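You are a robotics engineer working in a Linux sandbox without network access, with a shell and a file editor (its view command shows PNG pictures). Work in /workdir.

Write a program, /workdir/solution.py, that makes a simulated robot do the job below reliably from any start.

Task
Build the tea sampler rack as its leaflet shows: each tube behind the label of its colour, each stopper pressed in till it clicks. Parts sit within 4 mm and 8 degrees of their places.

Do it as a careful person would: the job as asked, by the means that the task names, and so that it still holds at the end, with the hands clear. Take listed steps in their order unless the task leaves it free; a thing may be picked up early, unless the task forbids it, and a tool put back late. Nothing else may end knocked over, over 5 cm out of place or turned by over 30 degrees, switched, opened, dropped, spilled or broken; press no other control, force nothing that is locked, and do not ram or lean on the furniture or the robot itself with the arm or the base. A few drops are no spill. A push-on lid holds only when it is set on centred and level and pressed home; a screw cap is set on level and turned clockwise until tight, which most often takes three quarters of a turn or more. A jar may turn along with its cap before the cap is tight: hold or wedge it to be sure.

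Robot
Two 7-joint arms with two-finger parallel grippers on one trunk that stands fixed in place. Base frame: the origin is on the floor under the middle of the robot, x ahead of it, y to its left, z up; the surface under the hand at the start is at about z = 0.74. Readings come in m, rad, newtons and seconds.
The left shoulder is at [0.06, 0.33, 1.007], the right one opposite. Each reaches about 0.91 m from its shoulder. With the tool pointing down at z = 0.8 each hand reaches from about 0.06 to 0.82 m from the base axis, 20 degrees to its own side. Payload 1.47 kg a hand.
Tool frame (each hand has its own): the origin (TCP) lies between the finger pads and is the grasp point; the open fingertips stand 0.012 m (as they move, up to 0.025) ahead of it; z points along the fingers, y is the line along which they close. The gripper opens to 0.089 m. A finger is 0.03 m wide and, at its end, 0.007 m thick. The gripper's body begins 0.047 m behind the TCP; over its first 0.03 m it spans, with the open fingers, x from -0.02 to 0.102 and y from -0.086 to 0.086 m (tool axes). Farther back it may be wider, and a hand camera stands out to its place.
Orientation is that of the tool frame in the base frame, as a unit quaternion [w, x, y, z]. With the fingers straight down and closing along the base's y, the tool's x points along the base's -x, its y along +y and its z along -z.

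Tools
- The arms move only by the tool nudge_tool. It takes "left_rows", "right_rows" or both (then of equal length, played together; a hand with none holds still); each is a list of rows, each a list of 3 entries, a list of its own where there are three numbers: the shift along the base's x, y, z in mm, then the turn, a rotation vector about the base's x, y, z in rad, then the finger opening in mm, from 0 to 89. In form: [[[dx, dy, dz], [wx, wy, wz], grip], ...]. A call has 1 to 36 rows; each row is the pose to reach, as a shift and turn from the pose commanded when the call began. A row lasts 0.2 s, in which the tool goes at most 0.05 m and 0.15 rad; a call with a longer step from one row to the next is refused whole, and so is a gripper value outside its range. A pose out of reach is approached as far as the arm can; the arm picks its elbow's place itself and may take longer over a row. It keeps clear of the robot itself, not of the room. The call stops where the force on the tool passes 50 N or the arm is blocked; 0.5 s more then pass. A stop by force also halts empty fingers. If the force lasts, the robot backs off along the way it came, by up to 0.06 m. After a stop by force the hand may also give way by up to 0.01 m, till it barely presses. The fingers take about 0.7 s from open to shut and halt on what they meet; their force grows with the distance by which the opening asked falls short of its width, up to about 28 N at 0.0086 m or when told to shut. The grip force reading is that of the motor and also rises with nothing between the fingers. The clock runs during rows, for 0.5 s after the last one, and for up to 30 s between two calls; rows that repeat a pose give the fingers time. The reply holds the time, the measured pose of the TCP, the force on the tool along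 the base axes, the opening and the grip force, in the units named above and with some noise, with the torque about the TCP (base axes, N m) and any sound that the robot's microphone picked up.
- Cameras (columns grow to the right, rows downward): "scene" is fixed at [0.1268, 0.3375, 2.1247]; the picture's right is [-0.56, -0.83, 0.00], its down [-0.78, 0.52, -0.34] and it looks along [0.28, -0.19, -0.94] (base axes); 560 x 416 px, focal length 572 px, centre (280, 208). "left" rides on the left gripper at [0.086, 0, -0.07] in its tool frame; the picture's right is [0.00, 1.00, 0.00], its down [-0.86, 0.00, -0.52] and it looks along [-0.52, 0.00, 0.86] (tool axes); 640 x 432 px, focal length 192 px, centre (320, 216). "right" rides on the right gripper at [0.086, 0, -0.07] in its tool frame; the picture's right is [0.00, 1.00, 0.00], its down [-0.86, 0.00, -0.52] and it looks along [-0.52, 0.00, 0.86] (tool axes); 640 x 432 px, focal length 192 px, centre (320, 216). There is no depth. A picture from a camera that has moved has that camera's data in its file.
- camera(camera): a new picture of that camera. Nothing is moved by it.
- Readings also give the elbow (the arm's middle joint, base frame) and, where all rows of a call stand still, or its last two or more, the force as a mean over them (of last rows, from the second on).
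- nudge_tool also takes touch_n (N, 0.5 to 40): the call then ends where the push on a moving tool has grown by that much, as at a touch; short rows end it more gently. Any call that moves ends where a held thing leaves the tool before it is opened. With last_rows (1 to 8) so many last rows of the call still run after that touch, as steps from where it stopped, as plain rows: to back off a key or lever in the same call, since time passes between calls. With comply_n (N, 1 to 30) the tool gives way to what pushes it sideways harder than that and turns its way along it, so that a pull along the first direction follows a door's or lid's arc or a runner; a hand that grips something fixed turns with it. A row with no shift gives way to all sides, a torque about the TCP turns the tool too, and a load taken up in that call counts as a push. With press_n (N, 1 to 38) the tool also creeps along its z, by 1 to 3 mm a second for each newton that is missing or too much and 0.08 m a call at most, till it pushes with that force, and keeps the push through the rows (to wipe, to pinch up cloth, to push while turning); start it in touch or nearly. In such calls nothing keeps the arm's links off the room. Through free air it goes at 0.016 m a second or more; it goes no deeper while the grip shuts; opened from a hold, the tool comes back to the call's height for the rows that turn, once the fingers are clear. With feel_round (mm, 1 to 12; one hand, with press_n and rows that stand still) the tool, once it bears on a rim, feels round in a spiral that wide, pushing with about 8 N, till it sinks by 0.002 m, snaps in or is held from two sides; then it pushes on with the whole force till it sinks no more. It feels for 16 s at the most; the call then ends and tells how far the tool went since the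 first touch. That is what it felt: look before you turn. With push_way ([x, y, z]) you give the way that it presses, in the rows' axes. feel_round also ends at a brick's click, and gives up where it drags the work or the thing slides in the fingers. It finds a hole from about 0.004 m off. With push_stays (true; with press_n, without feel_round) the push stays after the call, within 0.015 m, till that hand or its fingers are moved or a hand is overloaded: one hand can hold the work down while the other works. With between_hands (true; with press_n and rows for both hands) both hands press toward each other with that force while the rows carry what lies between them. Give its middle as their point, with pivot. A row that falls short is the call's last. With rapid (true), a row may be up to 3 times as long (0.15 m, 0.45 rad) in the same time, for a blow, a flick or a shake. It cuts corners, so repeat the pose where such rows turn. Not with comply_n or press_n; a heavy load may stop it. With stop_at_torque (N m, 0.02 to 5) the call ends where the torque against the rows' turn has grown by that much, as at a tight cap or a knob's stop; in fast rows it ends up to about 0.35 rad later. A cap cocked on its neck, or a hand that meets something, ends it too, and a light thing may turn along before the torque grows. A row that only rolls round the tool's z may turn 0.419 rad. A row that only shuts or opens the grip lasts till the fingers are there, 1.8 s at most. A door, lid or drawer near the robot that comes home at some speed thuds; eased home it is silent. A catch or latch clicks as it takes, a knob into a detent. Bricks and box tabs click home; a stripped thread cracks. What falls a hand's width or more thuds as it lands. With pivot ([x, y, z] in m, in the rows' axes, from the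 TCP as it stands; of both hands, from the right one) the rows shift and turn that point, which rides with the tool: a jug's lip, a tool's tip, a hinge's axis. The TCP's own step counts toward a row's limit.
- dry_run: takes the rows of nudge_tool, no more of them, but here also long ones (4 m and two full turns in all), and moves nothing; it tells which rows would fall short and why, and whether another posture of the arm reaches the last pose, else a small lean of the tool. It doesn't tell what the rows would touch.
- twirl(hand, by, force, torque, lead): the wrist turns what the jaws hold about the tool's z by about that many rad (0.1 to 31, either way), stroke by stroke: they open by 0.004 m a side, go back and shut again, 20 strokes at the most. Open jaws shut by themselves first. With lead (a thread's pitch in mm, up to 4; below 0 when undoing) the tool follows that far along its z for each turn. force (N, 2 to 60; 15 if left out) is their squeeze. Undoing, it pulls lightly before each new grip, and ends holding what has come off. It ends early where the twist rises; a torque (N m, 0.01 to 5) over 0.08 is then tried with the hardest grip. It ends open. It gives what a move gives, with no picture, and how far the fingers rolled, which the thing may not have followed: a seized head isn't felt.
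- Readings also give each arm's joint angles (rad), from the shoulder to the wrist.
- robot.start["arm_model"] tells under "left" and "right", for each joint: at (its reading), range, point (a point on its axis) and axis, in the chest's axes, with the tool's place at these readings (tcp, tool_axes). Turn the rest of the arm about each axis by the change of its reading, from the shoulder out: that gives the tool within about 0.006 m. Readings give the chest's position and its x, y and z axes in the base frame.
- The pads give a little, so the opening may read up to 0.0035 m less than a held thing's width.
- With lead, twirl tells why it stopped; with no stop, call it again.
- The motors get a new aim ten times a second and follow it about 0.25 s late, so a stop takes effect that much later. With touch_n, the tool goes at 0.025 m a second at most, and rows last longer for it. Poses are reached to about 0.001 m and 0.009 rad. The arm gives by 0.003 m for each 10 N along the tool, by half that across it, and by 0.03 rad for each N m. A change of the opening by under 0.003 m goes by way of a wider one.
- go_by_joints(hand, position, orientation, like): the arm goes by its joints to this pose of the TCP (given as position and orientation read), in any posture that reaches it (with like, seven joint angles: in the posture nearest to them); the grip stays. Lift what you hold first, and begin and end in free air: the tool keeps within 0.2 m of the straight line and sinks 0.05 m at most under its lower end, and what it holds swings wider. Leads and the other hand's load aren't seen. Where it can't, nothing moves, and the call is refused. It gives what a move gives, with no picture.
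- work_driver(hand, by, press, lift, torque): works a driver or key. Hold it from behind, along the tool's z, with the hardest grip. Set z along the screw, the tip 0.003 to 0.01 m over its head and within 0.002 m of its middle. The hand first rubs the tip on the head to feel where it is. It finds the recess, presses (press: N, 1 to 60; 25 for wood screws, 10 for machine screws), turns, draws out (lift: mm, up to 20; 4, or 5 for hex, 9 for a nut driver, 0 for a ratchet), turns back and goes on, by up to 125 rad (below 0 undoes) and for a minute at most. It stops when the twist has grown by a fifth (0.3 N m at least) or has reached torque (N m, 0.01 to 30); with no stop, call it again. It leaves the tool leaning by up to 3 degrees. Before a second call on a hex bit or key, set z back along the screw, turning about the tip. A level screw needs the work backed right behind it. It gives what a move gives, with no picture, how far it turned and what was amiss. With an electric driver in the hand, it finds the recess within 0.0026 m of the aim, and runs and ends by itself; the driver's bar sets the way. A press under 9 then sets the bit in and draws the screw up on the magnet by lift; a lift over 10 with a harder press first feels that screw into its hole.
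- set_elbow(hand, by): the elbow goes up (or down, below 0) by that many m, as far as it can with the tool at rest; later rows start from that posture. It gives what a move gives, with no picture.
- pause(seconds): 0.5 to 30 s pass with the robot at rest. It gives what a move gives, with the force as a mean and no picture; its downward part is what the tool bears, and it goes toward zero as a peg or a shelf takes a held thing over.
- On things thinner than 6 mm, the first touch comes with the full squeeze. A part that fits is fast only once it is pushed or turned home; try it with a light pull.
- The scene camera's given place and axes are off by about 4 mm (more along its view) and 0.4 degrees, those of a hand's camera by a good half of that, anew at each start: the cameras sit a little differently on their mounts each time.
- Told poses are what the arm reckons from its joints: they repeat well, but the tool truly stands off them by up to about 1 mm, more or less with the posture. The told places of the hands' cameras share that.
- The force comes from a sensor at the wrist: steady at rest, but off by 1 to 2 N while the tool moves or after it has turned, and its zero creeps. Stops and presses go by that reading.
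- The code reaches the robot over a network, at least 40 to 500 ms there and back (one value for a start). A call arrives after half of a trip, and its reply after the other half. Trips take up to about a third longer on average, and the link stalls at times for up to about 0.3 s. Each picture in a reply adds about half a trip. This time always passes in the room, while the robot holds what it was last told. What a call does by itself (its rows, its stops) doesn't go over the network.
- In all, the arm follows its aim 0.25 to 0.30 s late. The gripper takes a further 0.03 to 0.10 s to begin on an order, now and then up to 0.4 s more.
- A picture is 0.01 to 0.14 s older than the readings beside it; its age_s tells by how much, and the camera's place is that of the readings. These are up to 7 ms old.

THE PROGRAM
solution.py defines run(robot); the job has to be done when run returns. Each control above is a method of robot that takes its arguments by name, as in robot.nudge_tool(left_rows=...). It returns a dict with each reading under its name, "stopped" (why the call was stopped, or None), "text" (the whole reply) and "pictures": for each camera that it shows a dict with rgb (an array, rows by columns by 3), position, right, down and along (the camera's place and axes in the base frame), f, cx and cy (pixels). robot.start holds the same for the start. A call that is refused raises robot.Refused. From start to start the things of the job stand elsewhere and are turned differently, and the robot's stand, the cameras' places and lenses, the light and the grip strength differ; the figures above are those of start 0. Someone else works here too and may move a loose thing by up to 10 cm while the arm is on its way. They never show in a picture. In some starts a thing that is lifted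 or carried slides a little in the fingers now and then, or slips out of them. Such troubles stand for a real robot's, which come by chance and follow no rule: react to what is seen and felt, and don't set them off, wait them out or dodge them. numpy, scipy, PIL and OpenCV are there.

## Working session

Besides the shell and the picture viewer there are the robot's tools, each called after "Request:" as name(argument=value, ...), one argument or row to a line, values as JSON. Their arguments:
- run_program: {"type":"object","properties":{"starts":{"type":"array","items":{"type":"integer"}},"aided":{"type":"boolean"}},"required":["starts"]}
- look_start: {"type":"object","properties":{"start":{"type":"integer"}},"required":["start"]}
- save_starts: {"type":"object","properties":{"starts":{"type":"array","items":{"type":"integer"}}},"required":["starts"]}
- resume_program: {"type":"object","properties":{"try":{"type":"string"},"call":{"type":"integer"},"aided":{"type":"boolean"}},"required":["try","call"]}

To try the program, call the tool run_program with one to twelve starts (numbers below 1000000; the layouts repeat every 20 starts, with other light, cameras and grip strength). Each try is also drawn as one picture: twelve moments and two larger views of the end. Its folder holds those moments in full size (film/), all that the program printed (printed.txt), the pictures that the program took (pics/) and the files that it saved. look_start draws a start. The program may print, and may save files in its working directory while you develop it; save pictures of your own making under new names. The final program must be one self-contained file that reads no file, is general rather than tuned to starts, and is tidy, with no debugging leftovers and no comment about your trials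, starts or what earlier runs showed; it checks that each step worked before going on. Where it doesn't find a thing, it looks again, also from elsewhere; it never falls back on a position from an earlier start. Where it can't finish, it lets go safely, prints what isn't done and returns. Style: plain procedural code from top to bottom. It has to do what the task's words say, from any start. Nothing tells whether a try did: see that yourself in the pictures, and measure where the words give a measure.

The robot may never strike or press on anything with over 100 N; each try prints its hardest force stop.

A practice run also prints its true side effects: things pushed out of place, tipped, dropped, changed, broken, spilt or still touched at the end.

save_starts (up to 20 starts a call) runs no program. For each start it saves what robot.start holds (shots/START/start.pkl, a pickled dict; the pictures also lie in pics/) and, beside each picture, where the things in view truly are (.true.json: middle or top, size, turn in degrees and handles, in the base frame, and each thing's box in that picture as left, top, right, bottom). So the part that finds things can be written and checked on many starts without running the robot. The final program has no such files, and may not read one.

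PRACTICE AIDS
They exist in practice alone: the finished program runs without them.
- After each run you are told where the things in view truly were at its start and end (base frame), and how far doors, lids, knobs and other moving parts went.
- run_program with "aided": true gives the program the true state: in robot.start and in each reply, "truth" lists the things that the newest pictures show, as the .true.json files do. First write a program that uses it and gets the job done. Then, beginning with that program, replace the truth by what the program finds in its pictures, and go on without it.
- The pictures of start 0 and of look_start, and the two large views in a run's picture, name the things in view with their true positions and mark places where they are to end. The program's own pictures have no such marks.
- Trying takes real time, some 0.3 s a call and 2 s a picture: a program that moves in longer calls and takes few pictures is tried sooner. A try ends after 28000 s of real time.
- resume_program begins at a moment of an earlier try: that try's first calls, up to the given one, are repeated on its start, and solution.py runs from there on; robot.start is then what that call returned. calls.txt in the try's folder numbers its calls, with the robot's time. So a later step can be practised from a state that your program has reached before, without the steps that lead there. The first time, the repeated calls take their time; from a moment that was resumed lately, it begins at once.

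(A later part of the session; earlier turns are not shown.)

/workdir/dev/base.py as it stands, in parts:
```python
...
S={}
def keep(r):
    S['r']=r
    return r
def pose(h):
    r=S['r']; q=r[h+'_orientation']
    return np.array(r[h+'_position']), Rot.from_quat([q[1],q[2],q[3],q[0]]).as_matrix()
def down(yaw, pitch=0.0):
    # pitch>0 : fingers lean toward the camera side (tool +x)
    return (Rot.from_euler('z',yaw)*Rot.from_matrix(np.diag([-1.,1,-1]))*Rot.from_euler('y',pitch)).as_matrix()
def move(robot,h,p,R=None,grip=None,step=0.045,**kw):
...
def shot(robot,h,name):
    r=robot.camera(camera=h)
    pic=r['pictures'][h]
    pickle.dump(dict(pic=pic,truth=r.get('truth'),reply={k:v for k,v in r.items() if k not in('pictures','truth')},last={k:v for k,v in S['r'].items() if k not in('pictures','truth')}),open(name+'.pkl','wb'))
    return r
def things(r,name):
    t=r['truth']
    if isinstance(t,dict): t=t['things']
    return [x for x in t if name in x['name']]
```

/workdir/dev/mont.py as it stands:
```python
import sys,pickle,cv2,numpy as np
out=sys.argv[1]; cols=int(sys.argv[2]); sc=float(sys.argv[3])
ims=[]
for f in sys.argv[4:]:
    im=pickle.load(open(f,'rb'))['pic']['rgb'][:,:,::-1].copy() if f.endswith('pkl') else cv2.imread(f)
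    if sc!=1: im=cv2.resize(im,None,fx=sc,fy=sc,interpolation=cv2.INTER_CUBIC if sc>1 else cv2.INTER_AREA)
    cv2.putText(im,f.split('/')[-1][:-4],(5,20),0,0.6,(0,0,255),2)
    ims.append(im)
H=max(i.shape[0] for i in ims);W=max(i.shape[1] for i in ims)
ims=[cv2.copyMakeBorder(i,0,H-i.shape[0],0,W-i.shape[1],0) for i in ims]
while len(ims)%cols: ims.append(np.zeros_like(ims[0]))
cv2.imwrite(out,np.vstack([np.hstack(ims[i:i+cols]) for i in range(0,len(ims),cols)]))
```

View /workdir/tmp/m.png

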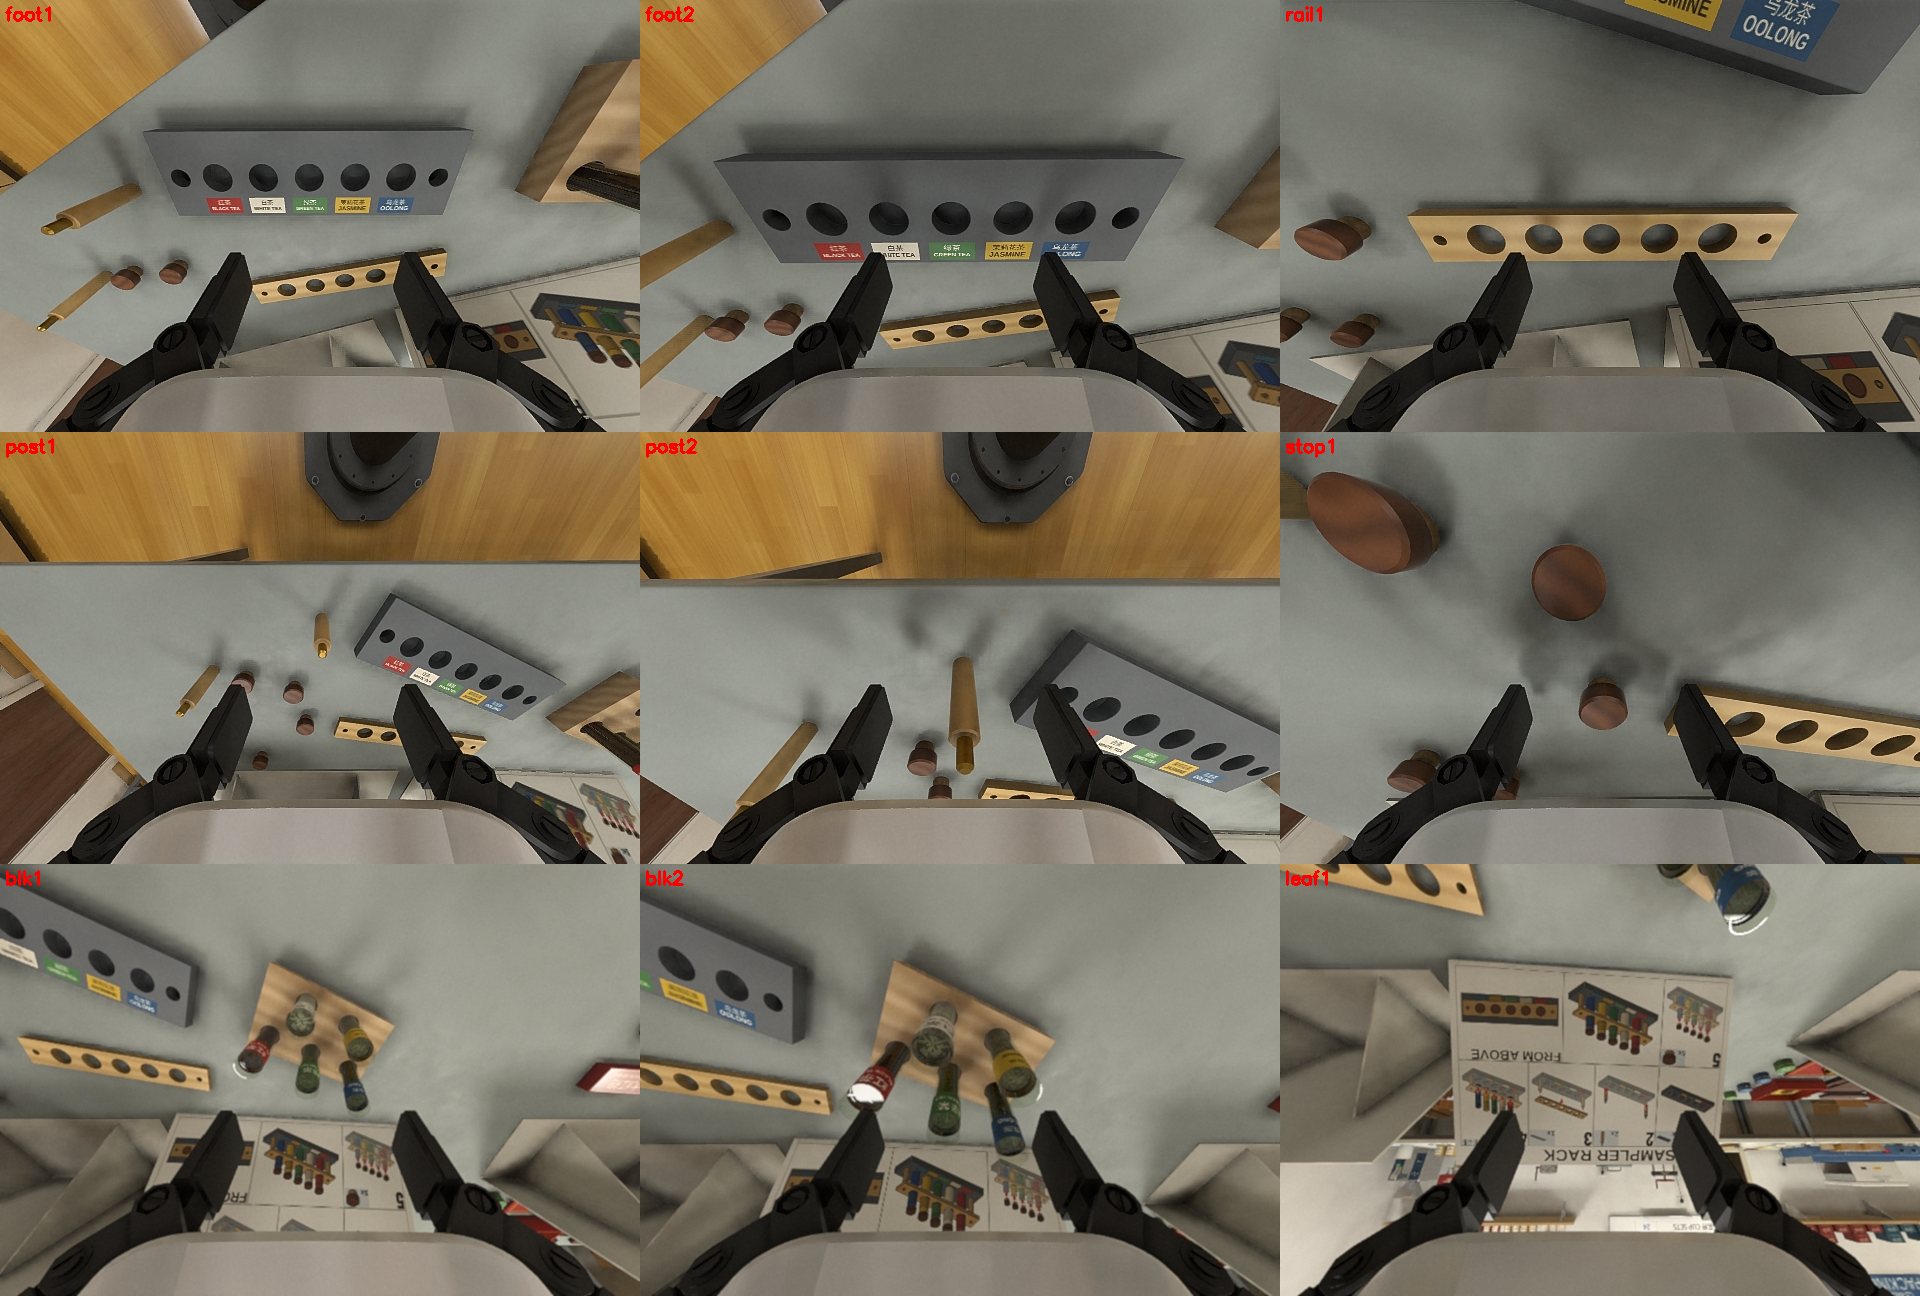

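View /workdir/runs/002_start0/film.png

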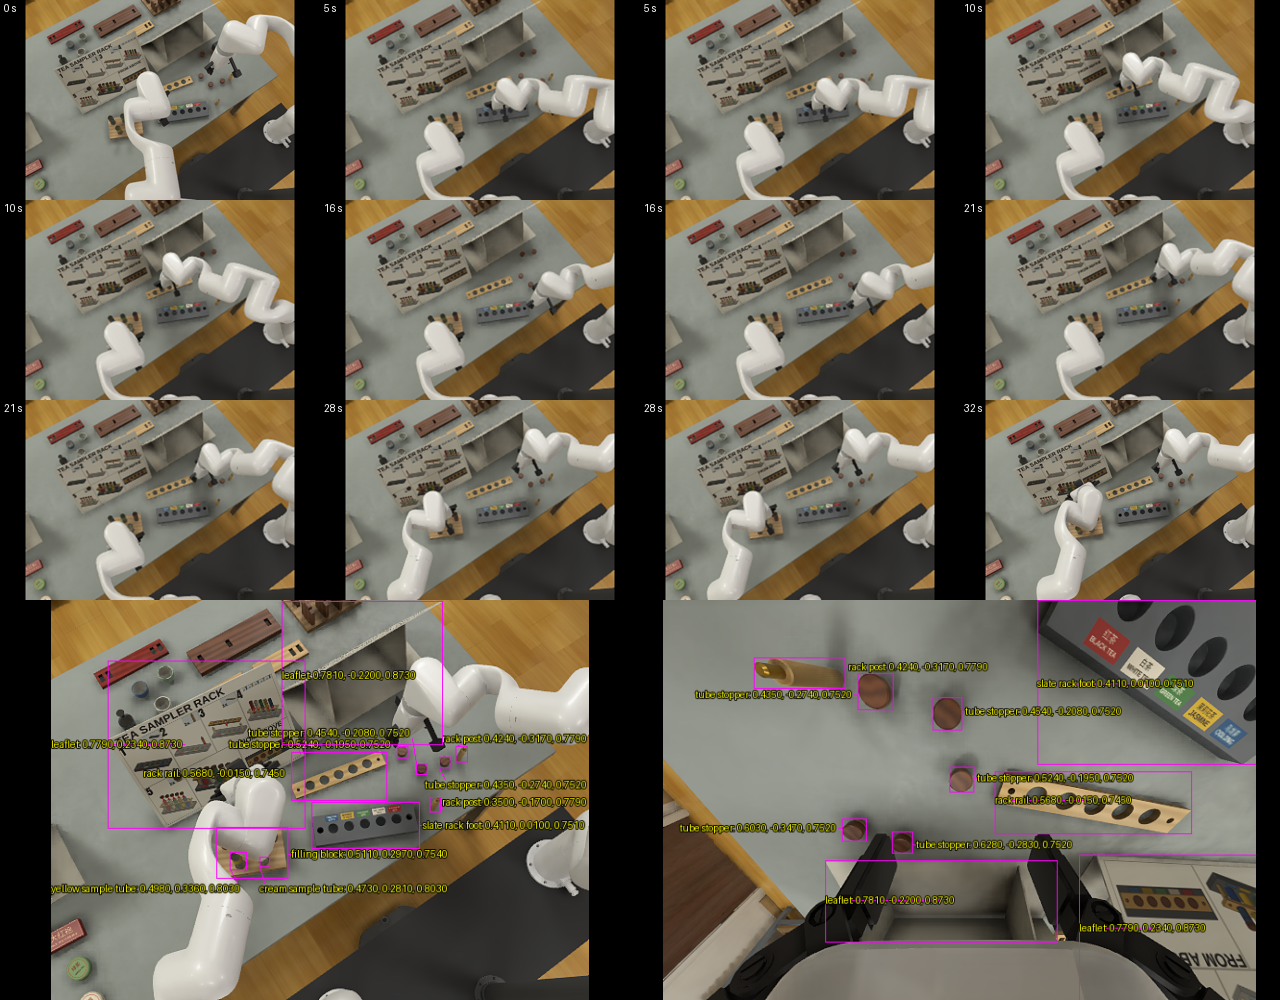

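```bash
cd /workdir; cat > dev/vis.py <<'EOF'
import numpy as np, cv2, pickle
def project(pic,P):
    d=np.asarray(P,float)-pic['position']
    z=d@pic['along']
    return np.stack([pic['cx']+pic['f']*(d@pic['right'])/z,pic['cy']+pic['f']*(d@pic['down'])/z],-1)
def ray(pic,uv):
    uv=np.asarray(uv,float)
    return pic['along']+(uv[...,:1]-pic['cx'])/pic['f']*pic['right']+(uv[...,1:]-pic['cy'])/pic['f']*pic['down']
def onplane(pic,uv,z):
    r=ray(pic,uv); t=(z-pic['position'][2])/r[...,2]
    return pic['position']+r*t[...,None]
def rect(pic,o,ex,ey,nx,ny,res,off=0.5):
    u=(np.arange(nx)-nx/2)*res; v=(np.arange(ny)-ny/2)*res
    P=np.asarray(o)+u[None,:,None]*np.asarray(ex)+v[:,None,None]*np.asarray(ey)
    m=project(pic,P).astype(np.float32)-off
    return cv2.remap(pic['rgb'],m[...,0],m[...,1],cv2.INTER_CUBIC)
def grid(im,res,step=0.01):
    im=im.copy(); ny,nx=im.shape[:2]; k=step/res
    o=im.copy()
    for i in range(-int(nx/2/k),int(nx/2/k)+1):
        x=int(round(nx/2+i*k)); cv2.line(o,(x,0),(x,ny),(0,255,255) if i else (255,0,0),1)
    for i in range(-int(ny/2/k),int(ny/2/k)+1):
        y=int(round(ny/2+i*k)); cv2.line(o,(0,y),(nx,y),(0,255,255) if i else (255,0,0),1)
    return cv2.addWeighted(im,0.7,o,0.3,0)
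def L(f): return pickle.load(open(f,'rb'))
EOF
cat > dev/m1.py <<'EOF'
from vis import *
R='/workdir/runs/002_start0/'
def ax(y): y=np.radians(y); return np.array([np.cos(y),np.sin(y),0]),np.array([np.sin(y),-np.cos(y),0])
ex,ey=ax(65)
res=0.0002
a=grid(rect(L(R+'foot2.pkl')['pic'],[0.411,0.01,0.762],ex,ey,1500,500,res),res)
ex,ey=ax(78)
b=grid(rect(L(R+'rail1.pkl')['pic'],[0.568,-0.015,0.75],ex,ey,1500,300,res),res)
res=0.0001*1.5
c=grid(rect(L(R+'post2.pkl')['pic'],[0.35,-0.17,0.78],[0,1,0],[0,0,-1],400,700,res),res)
d=grid(rect(L(R+'stop1.pkl')['pic'],[0.524,-0.195,0.76],[0,1,0],[0,0,-1],400,700,res),res)
e=grid(rect(L(R+'stop1.pkl')['pic'],[0.454,-0.208,0.7635],[0,1,0],[1,0,0],700,700,res),res)
cv2.imwrite('/workdir/tmp/m.png',np.vstack([a,b,np.hstack([c,d,e])])[:,:,::-1])
EOF
cd dev; python3 m1.py
```

```text
(no output)
```

View /workdir/tmp/m.png

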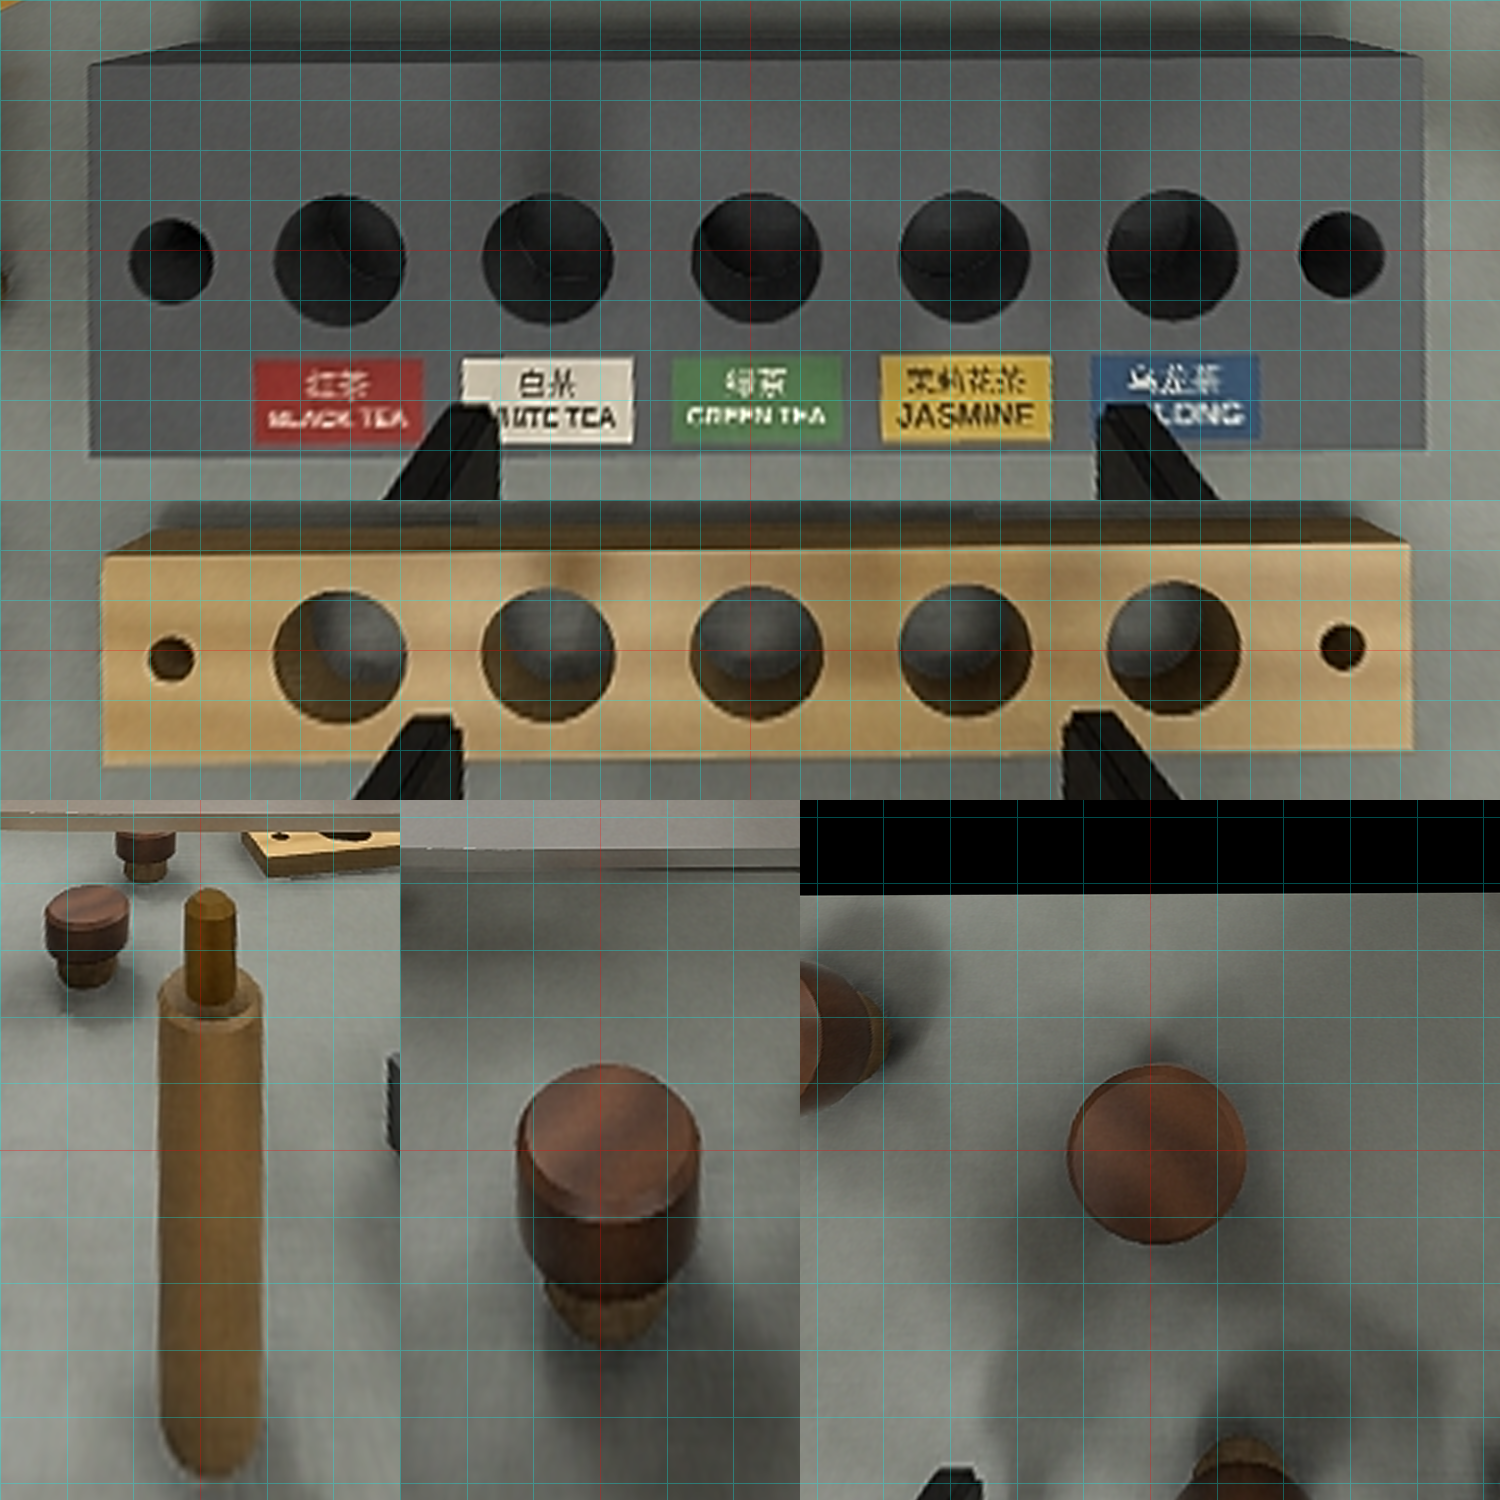

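```bash
cd /workdir; cat dev/base.py > solution.py; cat >> solution.py <<'EOF'
def grip(robot,h,g):
    S['g'+h]=g
    r=keep(robot.nudge_tool(**{h+'_rows':[[[0,0,0],[0,0,0],g]]}))
    print('grip',g,r[h+'_opening'],r[h+'_grasp_force'],r[h+'_force'],r['t'])
def still(robot,h,n=2,**kw):
    r=keep(robot.nudge_tool(**{h+'_rows':[[[0,0,0],[0,0,0],S['g'+h]]]*n},**kw))
    print('STILL',kw,[l for l in r['text'].split('\n') if not l.startswith(('left' if h=='right' else 'right','chest')) and 'joint' not in l and 'elbow' not in l])
    return r
def fine(robot,h,p,R):
    for i in range(2): move(robot,h,p,R)
def run(robot):
    keep(robot.start)
    st=robot.start
    foot=things(st,'foot')[0]; rail=things(st,'rail')[0]; posts=things(st,'post'); stops=things(st,'stopper'); tubes=things(st,'sample')
    move(robot,'left',[0.35,0.38,1.05],down(0))
    c=np.array(foot['centre']); a=np.radians(64.7); ex=np.array([np.cos(a),np.sin(a),0])
    h='right'
    for k,(post,s) in enumerate(zip(posts,(1,-1))):
        p=np.array(post['centre']); R=down(-0.4)
        move(robot,h,[p[0],p[1],0.89],R,40)
        move(robot,h,[p[0],p[1],0.80],R); fine(robot,h,[p[0],p[1],0.80],R)
        grip(robot,h,0)
        shot(robot,h,f'post{k}a')
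        move(robot,h,[p[0],p[1],0.90],R)
        q=c+s*0.1185*ex
        move(robot,h,[q[0],q[1],0.90],R)
        move(robot,h,[q[0],q[1],0.83],R); fine(robot,h,[q[0],q[1],0.827],R)
        shot(robot,h,f'post{k}b')
        r=move(robot,h,[q[0],q[1],0.795],R,touch_n=3,step=0.003)
        print(r['text'])
        still(robot,h,2,press_n=15,feel_round=4)
        still(robot,h,4,press_n=25)
        r=shot(robot,h,f'post{k}c'); print(things(r,'post'),things(r,'foot'))
        grip(robot,h,40)
        p,_=pose(h); move(robot,h,[p[0],p[1],0.90],R)
    # rail
    p=np.array(rail['centre']); R=down(np.radians(-102.6))
    move(robot,h,[p[0],p[1],0.90],R,62)
    move(robot,h,[p[0],p[1],0.78],R); fine(robot,h,[p[0],p[1],0.766],R)
    shot(robot,h,'rail_a')
    grip(robot,h,0)
    shot(robot,h,'rail_b')
    move(robot,h,[p[0],p[1],0.88],R)
    R=down(a-np.pi)
    move(robot,h,[c[0],c[1],0.88],R)
    fine(robot,h,[c[0],c[1],0.856],R)
    r=shot(robot,h,'rail_c'); print(things(r,'rail'))
    r=move(robot,h,[c[0],c[1],0.825],R,touch_n=3,step=0.003)
    still(robot,h,2,press_n=12,feel_round=4)
    r=shot(robot,h,'rail_d'); print(things(r,'rail'),things(r,'post'))
    still(robot,h,4,press_n=25)
    grip(robot,h,62)
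    p,_=pose(h); move(robot,h,[p[0],p[1],0.92],R)
    r=shot(robot,h,'rail_e'); print(things(r,'rail'),things(r,'post'))
    move(robot,h,[0.4,-0.3,1.0],down(0))
    h='left'
    for k in (0,1):
        p=np.array(tubes[k]['centre']); R=down(a)
        move(robot,h,[p[0],p[1],0.95],R,45)
        fine(robot,h,[p[0],p[1],0.852],R)
        shot(robot,h,f'tube{k}a')
        grip(robot,h,10)
        move(robot,h,[p[0],p[1],1.0],R)
        q=c+(k-2)*0.042*ex
        move(robot,h,[q[0],q[1],1.0],R)
        fine(robot,h,[q[0],q[1],0.93],R)
        shot(robot,h,f'tube{k}b')
        r=move(robot,h,[q[0],q[1],0.845],R,touch_n=3,step=0.004)
        still(robot,h,2,press_n=10,feel_round=4)
        r=shot(robot,h,f'tube{k}c'); print(things(r,'sample'))
        grip(robot,h,45)
        p,_=pose(h); move(robot,h,[p[0],p[1],1.0],R)
    move(robot,h,[0.35,0.38,1.05],down(0))
    h='right'
    for k in (0,1):
        p=np.array(stops[k]['centre']); R=down(a-np.pi)
        move(robot,h,[p[0],p[1],0.9],R,45)
        fine(robot,h,[p[0],p[1],0.772],R)
        shot(robot,h,f'stop{k}a')
        grip(robot,h,0)
        move(robot,h,[p[0],p[1],0.93],R)
        q=c+(k-2)*0.042*ex
        move(robot,h,[q[0],q[1],0.93],R)
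        fine(robot,h,[q[0],q[1],0.90],R)
        shot(robot,h,f'stop{k}b')
        r=move(robot,h,[q[0],q[1],0.875],R,touch_n=3,step=0.002)
        still(robot,h,4,press_n=6)
        still(robot,h,4,press_n=12)
        still(robot,h,4,press_n=20)
        still(robot,h,4,press_n=30)
        r=shot(robot,h,f'stop{k}c'); print(things(r,'stopper'),things(r,'sample'))
        grip(robot,h,45)
        p,_=pose(h); move(robot,h,[p[0],p[1],0.93],R)
    move(robot,h,[c[0]-0.03,c[1],0.96],down(a-np.pi/2))
    r=shot(robot,h,'end')
EOF
```

```text
(no output)
```

Request:
run_program(
  starts=[0],
  aided=true,
)

```text
start 0: the program ran to its end; ended at 237 s after 126 calls; force stops 0; side effects: none; picture: runs/003_start0/film.png
truly, at the start (base frame, m): slate rack foot middle [0.411, 0.01, 0.751], turned 65.0 degrees; rack post middle [0.35, -0.17, 0.779], turned -60.0 degrees; rack post middle [0.424, -0.317, 0.779], turned -94.0 degrees; rack rail middle [0.568, -0.015, 0.745], turned -102.0 degrees; red sample tube middle [0.511, 0.231, 0.803], turned -115.0 degrees; cream sample tube middle [0.473, 0.281, 0.803], turned -115.0 degrees; green sample tube middle [0.537, 0.285, 0.803], turned -115.0 degrees; yellow sample tube middle [0.498, 0.336, 0.803], turned -115.0 degrees; blue sample tube middle [0.562, 0.34, 0.803], turned -115.0 degrees; tube stopper middle [0.524, -0.195, 0.752], turned -99.0 degrees; tube stopper middle [0.435, -0.274, 0.752], turned -54.0 degrees; tube stopper middle [0.628, -0.283, 0.752], turned -85.0 degrees; tube stopper middle [0.454, -0.208, 0.752], turned -98.0 degrees; tube stopper middle [0.603, -0.347, 0.752], turned -106.0 degrees; filling block middle [0.511, 0.297, 0.754], turned -115.0 degrees;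 leaflet middle [0.779, 0.234, 0.873], turned -94.0 degrees
truly, at the end (base frame, m): slate rack foot middle [0.412, 0.01, 0.751], turned 65.0 degrees; rack post middle [0.461, 0.117, 0.787], turned -58.0 degrees; rack post middle [0.363, -0.098, 0.787], turned -87.0 degrees; rack rail middle [0.412, 0.01, 0.817], turned -115.0 degrees; red sample tube middle [0.377, -0.066, 0.805], turned -103.0 degrees; cream sample tube middle [0.394, -0.028, 0.805], turned -105.0 degrees; green sample tube middle [0.536, 0.285, 0.803], turned -115.0 degrees; yellow sample tube middle [0.498, 0.336, 0.803], turned -115.0 degrees; blue sample tube middle [0.561, 0.34, 0.803], turned -115.0 degrees; tube stopper middle [0.544, -0.127, 0.754], turned -16.0 degrees; tube stopper middle [0.394, -0.028, 0.864], turned -57.0 degrees; tube stopper middle [0.628, -0.283, 0.752], turned -85.0 degrees; tube stopper middle [0.454, -0.208, 0.752], turned -98.0 degrees; tube stopper middle [0.603, -0.347, 0.752], turned -106.0 degrees; filling block middle [0.511, 0.297, 0.754], turned -115.0 degrees
[-1.08, -1.15, 10.94]', 'right_moment: [0.07, 0.01, -0.01]', 'right_opening: 0.0275', 'right_grasp_force: 27.7']
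STILL {'press_n': 20} ['t: 227.6', 'right_position: [0.3966, -0.0247, 0.884]', 'right_orientation: [-0.002, 0.843, 0.537, 0.004]', 'right_force: [-1.6, -1.1, 19.4]', 'right_mean force: [-1.51, -1.08, 18.14]', 'right_moment: [0.12, -0.02, 0.0]', 'right_opening: 0.0275', 'right_grasp_force: 27.9']
STILL {'press_n': 30} ['t: 229.2', 'right_position: [0.3963, -0.0253, 0.8743]', 'right_orientation: [-0.002, 0.844, 0.536, 0.005]', 'right_force: [-1.2, -0.9, 20.1]', 'right_mean force: [-1.28, -0.55, 20.36]', 'right_moment: [0.05, 0.06, 0.0]', 'right_opening: 0.0272', 'right_grasp_force: 27.1']
[{'name': 'tube stopper', 'centre': [0.544, -0.127, 0.754], 'size': [0.028, 0.028, 0.024], 'yaw': -16.0, 'tilt': 90, 'foot_top_z': [0.736, 0.772]}, {'name': 'tube stopper', 'centre': [0.396, -0.026, 0.864], 'size': [0.028, 0.028, 0.024], 'yaw': -57.0, 'tilt': 1, 'foot_top_z': [0.852, 0.876]}, {'name': 'tube stopper', 'centre': [0.628, -0.283, 0.752], 'size': [0.028, 0.028, 0.024], 'yaw': -85.0, 'tilt': 0, 'foot_top_z': [0.74, 0.763]}, {'name': 'tube stopper', 'centre': [0.454, -0.208, 0.752], 'size': [0.028, 0.028, 0.024], 'yaw': -98.0, 'tilt': 0, 'foot_top_z': [0.74, 0.763]}, {'name': 'tube stopper', 'centre': [0.603, -0.347, 0.752], 'size': [0.028, 0.028, 0.024], 'yaw': -106.0, 'tilt': 0, 'foot_top_z': [0.74, 0.763]}] [{'name': 'red sample tube', 'centre': [0.377, -0.066, 0.805], 'size': [0.025, 0.025, 0.115], 'yaw': -103.0, 'tilt': 0, 'foot_top_z': [0.748, 0.863]}, {'name': 'cream sample tube', 'centre': [0.395, -0.027, 0.805], 'size': [0.025, 0.025, 0.115], 'yaw': -105.0, 'tilt': 1, 'foot_top_z': [0.747, 0.863]}, {'name': 'green sample tube', 'centre': [0.536, 0.285, 0.803], 'size': [0.025, 0.025, 0.115], 'yaw': -115.0, 'tilt': 0, 'foot_top_z': [0.746, 0.861]}, {'name': 'yellow sample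 tube', 'centre': [0.498, 0.336, 0.803], 'size': [0.025, 0.025, 0.115], 'yaw': -115.0, 'tilt': 0, 'foot_top_z': [0.746, 0.861]}, {'name': 'blue sample tube', 'centre': [0.561, 0.34, 0.803], 'size': [0.025, 0.025, 0.115], 'yaw': -115.0, 'tilt': 0, 'foot_top_z': [0.746, 0.861]}]
grip 45 0.0448 0.1 [0.0, -0.4, 0.0] 231.7
move right [ 0.3959 -0.0252  0.93  ] err mm [-3.2 -3.3 -9.9] rot [-0.0038  0.0023  0.0041] F [-0.4, -0.4, 0.1] open 0.0448 None t 232.9
move right [0.381 0.01  0.96 ] err mm [ 0.7  0.6 -0.4] rot [-0.0013 -0.0059 -0.0018] F [-1.7, 1.5, -0.3] open 0.0448 None t 236.2
```

```bash
cd /workdir/runs/003_start0; sed -e "s/'size': [^]]*\], //g; s/'name': //g; s/right_//g; s/left_//g" printed.txt | grep -v "^left\|^chest\|^joint\|^elbow\|^moment\|^grasp_\|^orient\|^opening\|^right j" | cut -c1-520 | grep -v "F .* None t" ; python3 ../../dev/mont.py ../../tmp/m.png 3 1 post0a.pkl post0b.pkl post0c.pkl rail_a.pkl rail_c.pkl rail_d.pkl tube0a.pkl tube1b.pkl tube1c.pkl stop0b.pkl stop1b.pkl end.pkl
```

```text
grip 0 0.016 27.7 [0.3, -0.9, 0.6] 8.9
move right [0.4616 0.1171 0.795 ] err mm [ 0.2 -0.1 25.8] rot [ 0.002  -0.0004 -0.007 ] F [-0.3, -0.6, -0.4] open 0.016 stopped in row 4 (right hand): the force on the tool changed by as much as was asked; the commanded pose now lies on the row's line, as far along as the tool got t 17.8
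t: 17.8
position: [0.3505, 0.3794, 1.0506]
force: [-0.1, 0.1, -0.2]
position: [0.4618, 0.117, 0.8208]
force: [-0.3, -0.6, -0.4]
stopped in row 4 (right hand): the force on the tool changed by as much as was asked; the commanded pose now lies on the row's line, as far along as the tool got
STILL {'press_n': 15, 'feel_round': 4} ['t: 22.2', 'position: [0.4621, 0.1165, 0.8079]', 'orientation: [-0.005, 0.199, 0.98, -0.002]', 'force: [0.0, 0.1, 1.2]', 'mean force: [-2.1, -2.07, 6.83]', 'moment: [-0.09, 0.08, -0.01]', 'opening: 0.016', 'grasp_force: 27.6', 'the right tool went since the first touch: [-0.0001, -0.0008, -0.0131]', 'stopped in row 2 (right hand): it sank and bears again, or is held from two sides; the commanded pose is now the measured one']
STILL {'press_n': 25} ['t: 23.8', 'position: [0.4633, 0.1173, 0.805]', 'orientation: [-0.005, 0.199, 0.98, -0.002]', 'force: [-6.9, -7.0, 21.3]', 'mean force: [-5.99, -5.29, 16.64]', 'moment: [-0.32, 0.28, 0.0]', 'opening: 0.0157', 'grasp_force: 27.7']
[{'rack post', 'centre': [0.462, 0.117, 0.787], 'yaw': -60.0, 'tilt': 1, 'foot_top_z': [0.748, 0.826]}, {'rack post', 'centre': [0.424, -0.317, 0.779], 'yaw': -94.0, 'tilt': 0, 'foot_top_z': [0.74, 0.818]}] [{'slate rack foot', 'centre': [0.412, 0.01, 0.751], 'yaw': 65.0, 'tilt': 0, 'foot_top_z': [0.74, 0.762]}]
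grip 40 0.0397 0.0 [-0.3, 0.1, -0.5] 26.2
grip 0 0.016 27.9 [0.2, 0.0, -0.4] 36.9
move right [ 0.3604 -0.0971  0.795 ] err mm [-0.2  0.5 27.1] rot [-0.0008 -0.0039 -0.0007] F [0.0, -0.1, -0.2] open 0.016 stopped in row 4 (right hand): the force on the tool changed by as much as was asked; the commanded pose now lies on the row's line, as far along as the tool got t 47.0
t: 47.0
position: [0.3504, 0.3793, 1.0506]
force: [0.0, 0.3, -0.1]
position: [0.3602, -0.0966, 0.8221]
force: [0.0, -0.1, -0.2]
stopped in row 4 (right hand): the force on the tool changed by as much as was asked; the commanded pose now lies on the row's line, as far along as the tool got
STILL {'press_n': 15, 'feel_round': 4} ['t: 49.7', 'position: [0.3619, -0.0958, 0.8079]', 'orientation: [-0.001, 0.199, 0.98, -0.009]', 'force: [-0.1, -1.2, 0.7]', 'mean force: [-0.48, -1.78, 6.57]', 'moment: [-0.01, 0.02, 0.01]', 'opening: 0.016', 'grasp_force: 27.8', 'the right tool went since the first touch: [0.0005, 0.0008, -0.0129]', 'stopped in row 2 (right hand): it sank and bears again, or is held from two sides; the commanded pose is now the measured one']
STILL {'press_n': 25} ['t: 51.2', 'position: [0.3632, -0.0959, 0.8037]', 'orientation: [-0.001, 0.2, 0.98, -0.01]', 'force: [-4.7, -6.8, 22.0]', 'mean force: [-4.32, -5.78, 18.23]', 'moment: [-0.24, 0.17, 0.01]', 'opening: 0.016', 'grasp_force: 28.4']
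[{'rack post', 'centre': [0.462, 0.117, 0.787], 'yaw': -59.0, 'tilt': 0, 'foot_top_z': [0.748, 0.826]}, {'rack post', 'centre': [0.363, -0.096, 0.787], 'yaw': -95.0, 'tilt': 2, 'foot_top_z': [0.747, 0.826]}] [{'slate rack foot', 'centre': [0.411, 0.01, 0.751], 'yaw': 65.0, 'tilt': 0, 'foot_top_z': [0.74, 0.762]}]
grip 40 0.0397 0.0 [0.2, 0.0, 0.0] 53.9
grip 0 0.0419 28.0 [0.9, -1.8, 0.3] 63.5
[{'rack rail', 'centre': [0.411, 0.011, 0.836], 'yaw': -115.0, 'tilt': 1, 'foot_top_z': [0.83, 0.842]}]
move right [0.411 0.01  0.825] err mm [ 0.1  0.4 12.4] rot [ 0.0023  0.0038 -0.0048] F [0.0, -0.2, 0.8] open 0.0419 stopped in row 9 (right hand): the force on the tool changed by as much as was asked; the commanded pose now lies on the row's line, as far along as the tool got t 71.7
STILL {'press_n': 12, 'feel_round': 4} ['t: 89.0', 'position: [0.4115, 0.0109, 0.8373]', 'orientation: [0.002, 0.843, 0.538, 0.002]', 'force: [-0.7, -1.1, 8.0]', 'mean force: [-0.68, -0.35, 7.52]', 'moment: [0.1, -0.07, -0.1]', 'opening: 0.0419', 'grasp_force: 27.8', 'the right tool went since the first touch: [-0.0001, -0.0004, 0.0]']
[{'rack rail', 'centre': [0.412, 0.011, 0.817], 'yaw': -115.0, 'tilt': 0, 'foot_top_z': [0.812, 0.822]}] [{'rack post', 'centre': [0.461, 0.118, 0.787], 'yaw': -56.0, 'tilt': 1, 'foot_top_z': [0.748, 0.826]}, {'rack post', 'centre': [0.362, -0.097, 0.787], 'yaw': -88.0, 'tilt': 1, 'foot_top_z': [0.748, 0.826]}]
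STILL {'press_n': 25} ['t: 91.0', 'position: [0.4133, 0.0121, 0.8353]', 'orientation: [-0.002, 0.845, 0.534, 0.007]', 'force: [-1.9, -2.0, 21.0]', 'mean force: [-2.39, -2.4, 19.75]', 'moment: [-0.03, -0.02, 0.2]', 'opening: 0.0419', 'grasp_force: 28.1']
grip 62 0.0616 0.1 [-0.4, 0.3, 0.0] 92.7
[{'rack rail', 'centre': [0.412, 0.01, 0.817], 'yaw': -115.0, 'tilt': 0, 'foot_top_z': [0.812, 0.822]}] [{'rack post', 'centre': [0.461, 0.117, 0.787], 'yaw': -58.0, 'tilt': 0, 'foot_top_z': [0.748, 0.826]}, {'rack post', 'centre': [0.362, -0.097, 0.787], 'yaw': -89.0, 'tilt': 1, 'foot_top_z': [0.748, 0.826]}]
grip 10 0.0248 28.1 [1.4, 0.7, 3.8] 105.4
move left [ 0.3751 -0.0659  0.845 ] err mm [ 0.4 -0.3  8.8] rot [0.0017 0.0011 0.0024] F [-0.1, 0.3, 0.5] open 0.0243 stopped in row 22 (left hand): the force on the tool changed by as much as was asked; the commanded pose now lies on the row's line, as far along as the tool got t 117.2
STILL {'press_n': 10, 'feel_round': 4} ['t: 134.6', 'position: [0.376, -0.0665, 0.8533]', 'orientation: [-0.002, -0.531, 0.848, -0.007]', 'force: [-2.1, -1.9, 7.9]', 'mean force: [-1.43, 0.36, 7.63]', 'moment: [-0.23, 0.26, -0.02]', 'opening: 0.0248', 'grasp_force: 28.0', 'the left tool went since the first touch: [0.0001, 0.0003, -0.0004]']
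[{'red sample tube', 'centre': [0.377, -0.066, 0.805], 'yaw': -102.0, 'tilt': 1, 'foot_top_z': [0.748, 0.863]}, {'green sample tube', 'centre': [0.536, 0.285, 0.803], 'yaw': -115.0, 'tilt': 0, 'foot_top_z': [0.746, 0.861]}, {'yellow sample tube', 'centre': [0.498, 0.336, 0.803], 'yaw': -115.0, 'tilt': 0, 'foot_top_z': [0.746, 0.861]}, {'blue sample tube', 'centre': [0.561, 0.34, 0.803], 'yaw': -115.0, 'tilt': 0, 'foot_top_z': [0.746, 0.861]}]
grip 45 0.0445 0.0 [-0.1, 0.1, 0.1] 137.0
grip 10 0.0248 27.4 [-0.1, 0.2, 0.1] 146.8
move left [ 0.3931 -0.028   0.845 ] err mm [ 0.8 -0.3  8.7] rot [-0.0017 -0.0011  0.0024] F [0.3, -0.7, 0.7] open 0.0248 stopped in row 22 (left hand): the force on the tool changed by as much as was asked; the commanded pose now lies on the row's line, as far along as the tool got t 158.3
STILL {'press_n': 10, 'feel_round': 4} ['t: 175.7', 'position: [0.3949, -0.0284, 0.8529]', 'orientation: [-0.005, -0.531, 0.847, -0.001]', 'force: [-2.5, -2.3, 6.9]', 'mean force: [-0.19, -0.08, 7.57]', 'moment: [-0.27, 0.24, 0.0]', 'opening: 0.0243', 'grasp_force: 28.0', 'the left tool went since the first touch: [0.0008, -0.0001, -0.0006]']
[{'red sample tube', 'centre': [0.377, -0.066, 0.805], 'yaw': -103.0, 'tilt': 0, 'foot_top_z': [0.748, 0.863]}, {'cream sample tube', 'centre': [0.395, -0.028, 0.805], 'yaw': -103.0, 'tilt': 0, 'foot_top_z': [0.748, 0.863]}, {'green sample tube', 'centre': [0.536, 0.285, 0.803], 'yaw': -115.0, 'tilt': 0, 'foot_top_z': [0.746, 0.861]}, {'yellow sample tube', 'centre': [0.498, 0.336, 0.803], 'yaw': -115.0, 'tilt': 0, 'foot_top_z': [0.746, 0.861]}, {'blue sample tube', 'centre': [0.561, 0.34, 0.803], 'yaw': -115.0, 't
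grip 45 0.0445 0.1 [-0.1, 0.0, 0.1] 177.6
grip 0 0.0275 28.0 [-0.1, 0.0, 0.4] 189.8
move right [ 0.3751 -0.0659  0.93  ] err mm [ 80.1 -66.2  -0.9] rot [-0.004  -0.0049  0.0124] F [-0.8, 2.2, 0.6] open 0.0 stopped in row 4 (right hand): the held thing left the tool; the commanded pose is now the measured one t 192.9
move right [ 0.3751 -0.0659  0.875 ] err mm [ 0.2  0.4 12.4] rot [-0.0005  0.0045  0.0024] F [0.0, 0.0, 0.4] open 0.0 stopped in row 10 (right hand): the force on the tool changed by as much as was asked; the commanded pose now lies on the row's line, as far along as the tool got t 198.3
STILL {'press_n': 6} ['t: 199.9', 'position: [0.3758, -0.065, 0.8873]', 'orientation: [-0.001, 0.845, 0.535, 0.0]', 'force: [-0.4, -0.6, 6.7]', 'mean force: [-0.4, -0.47, 5.75]', 'moment: [-0.03, 0.08, 0.0]', 'opening: 0.0', 'grasp_force: 21.9']
STILL {'press_n': 12} ['t: 201.5', 'position: [0.3765, -0.0649, 0.8873]', 'orientation: [-0.001, 0.845, 0.535, 0.0]', 'force: [-1.3, -0.7, 11.1]', 'mean force: [-1.26, -1.06, 11.16]', 'moment: [-0.13, 0.11, -0.01]', 'opening: 0.0', 'grasp_force: 22.0']
STILL {'press_n': 20} ['t: 203.0', 'position: [0.3776, -0.0644, 0.8872]', 'orientation: [0.0, 0.845, 0.535, -0.001]', 'force: [-2.8, -1.6, 20.0]', 'mean force: [-2.81, -1.66, 19.1]', 'moment: [-0.2, 0.13, -0.01]', 'opening: 0.0', 'grasp_force: 22.1']
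STILL {'press_n': 30} ['t: 204.6', 'position: [0.3787, -0.0639, 0.8871]', 'orientation: [0.001, 0.845, 0.535, 0.0]', 'force: [-4.0, -3.2, 30.6]', 'mean force: [-4.02, -3.18, 28.97]', 'moment: [-0.32, 0.22, -0.01]', 'opening: 0.0', 'grasp_force: 22.0']
[{'tube stopper', 'centre': [0.544, -0.127, 0.754], 'yaw': -16.0, 'tilt': 90, 'foot_top_z': [0.736, 0.772]}, {'tube stopper', 'centre': [0.435, -0.274, 0.752], 'yaw': -54.0, 'tilt': 0, 'foot_top_z': [0.74, 0.763]}, {'tube stopper', 'centre': [0.628, -0.283, 0.752], 'yaw': -85.0, 'tilt': 0, 'foot_top_z': [0.74, 0.763]}, {'tube stopper', 'centre': [0.454, -0.208, 0.752], 'yaw': -98.0, 'tilt': 0, 'foot_top_z': [0.74, 0.763]}, {'tube stopper', 'centre': [0.603, -0.347, 0.752], 'yaw': -106.0, 'tilt': 0, 'foot_top_z': [0
grip 45 0.0448 0.1 [0.0, -0.1, 0.1] 206.9
grip 0 0.0275 27.3 [-0.2, 0.1, 0.5] 214.2
move right [ 0.3931 -0.028   0.875 ] err mm [ 0.8 -0.1  9.7] rot [0.0006 0.0028 0.0041] F [0.1, -0.2, -0.9] open 0.0275 stopped in row 10 (right hand): the force on the tool changed by as much as was asked; the commanded pose now lies on the row's line, as far along as the tool got t 222.9
STILL {'press_n': 6} ['t: 224.4', 'position: [0.3945, -0.0277, 0.8846]', 'orientation: [-0.001, 0.844, 0.537, 0.0]', 'force: [-0.9, -0.5, 6.1]', 'mean force: [-0.67, -0.41, 5.72]', 'moment: [0.0, 0.03, -0.01]', 'opening: 0.0275', 'grasp_force: 27.6']
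STILL {'press_n': 12} ['t: 226.0', 'position: [0.395, -0.0269, 0.8844]', 'orientation: [-0.001, 0.844, 0.537, 0.001]', 'force: [-1.2, -1.1, 12.2]', 'mean force: [-1.08, -1.15, 10.94]', 'moment: [0.07, 0.01, -0.01]', 'opening: 0.0275', 'grasp_force: 27.7']
STILL {'press_n': 20} ['t: 227.6', 'position: [0.3966, -0.0247, 0.884]', 'orientation: [-0.002, 0.843, 0.537, 0.004]', 'force: [-1.6, -1.1, 19.4]', 'mean force: [-1.51, -1.08, 18.14]', 'moment: [0.12, -0.02, 0.0]', 'opening: 0.0275', 'grasp_force: 27.9']
STILL {'press_n': 30} ['t: 229.2', 'position: [0.3963, -0.0253, 0.8743]', 'orientation: [-0.002, 0.844, 0.536, 0.005]', 'force: [-1.2, -0.9, 20.1]', 'mean force: [-1.28, -0.55, 20.36]', 'moment: [0.05, 0.06, 0.0]', 'opening: 0.0272', 'grasp_force: 27.1']
[{'tube stopper', 'centre': [0.544, -0.127, 0.754], 'yaw': -16.0, 'tilt': 90, 'foot_top_z': [0.736, 0.772]}, {'tube stopper', 'centre': [0.396, -0.026, 0.864], 'yaw': -57.0, 'tilt': 1, 'foot_top_z': [0.852, 0.876]}, {'tube stopper', 'centre': [0.628, -0.283, 0.752], 'yaw': -85.0, 'tilt': 0, 'foot_top_z': [0.74, 0.763]}, {'tube stopper', 'centre': [0.454, -0.208, 0.752], 'yaw': -98.0, 'tilt': 0, 'foot_top_z': [0.74, 0.763]}, {'tube stopper', 'centre': [0.603, -0.347, 0.752], 'yaw': -106.0, 'tilt': 0, 'foot_top_z': [
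grip 45 0.0448 0.1 [0.0, -0.4, 0.0] 231.7
```

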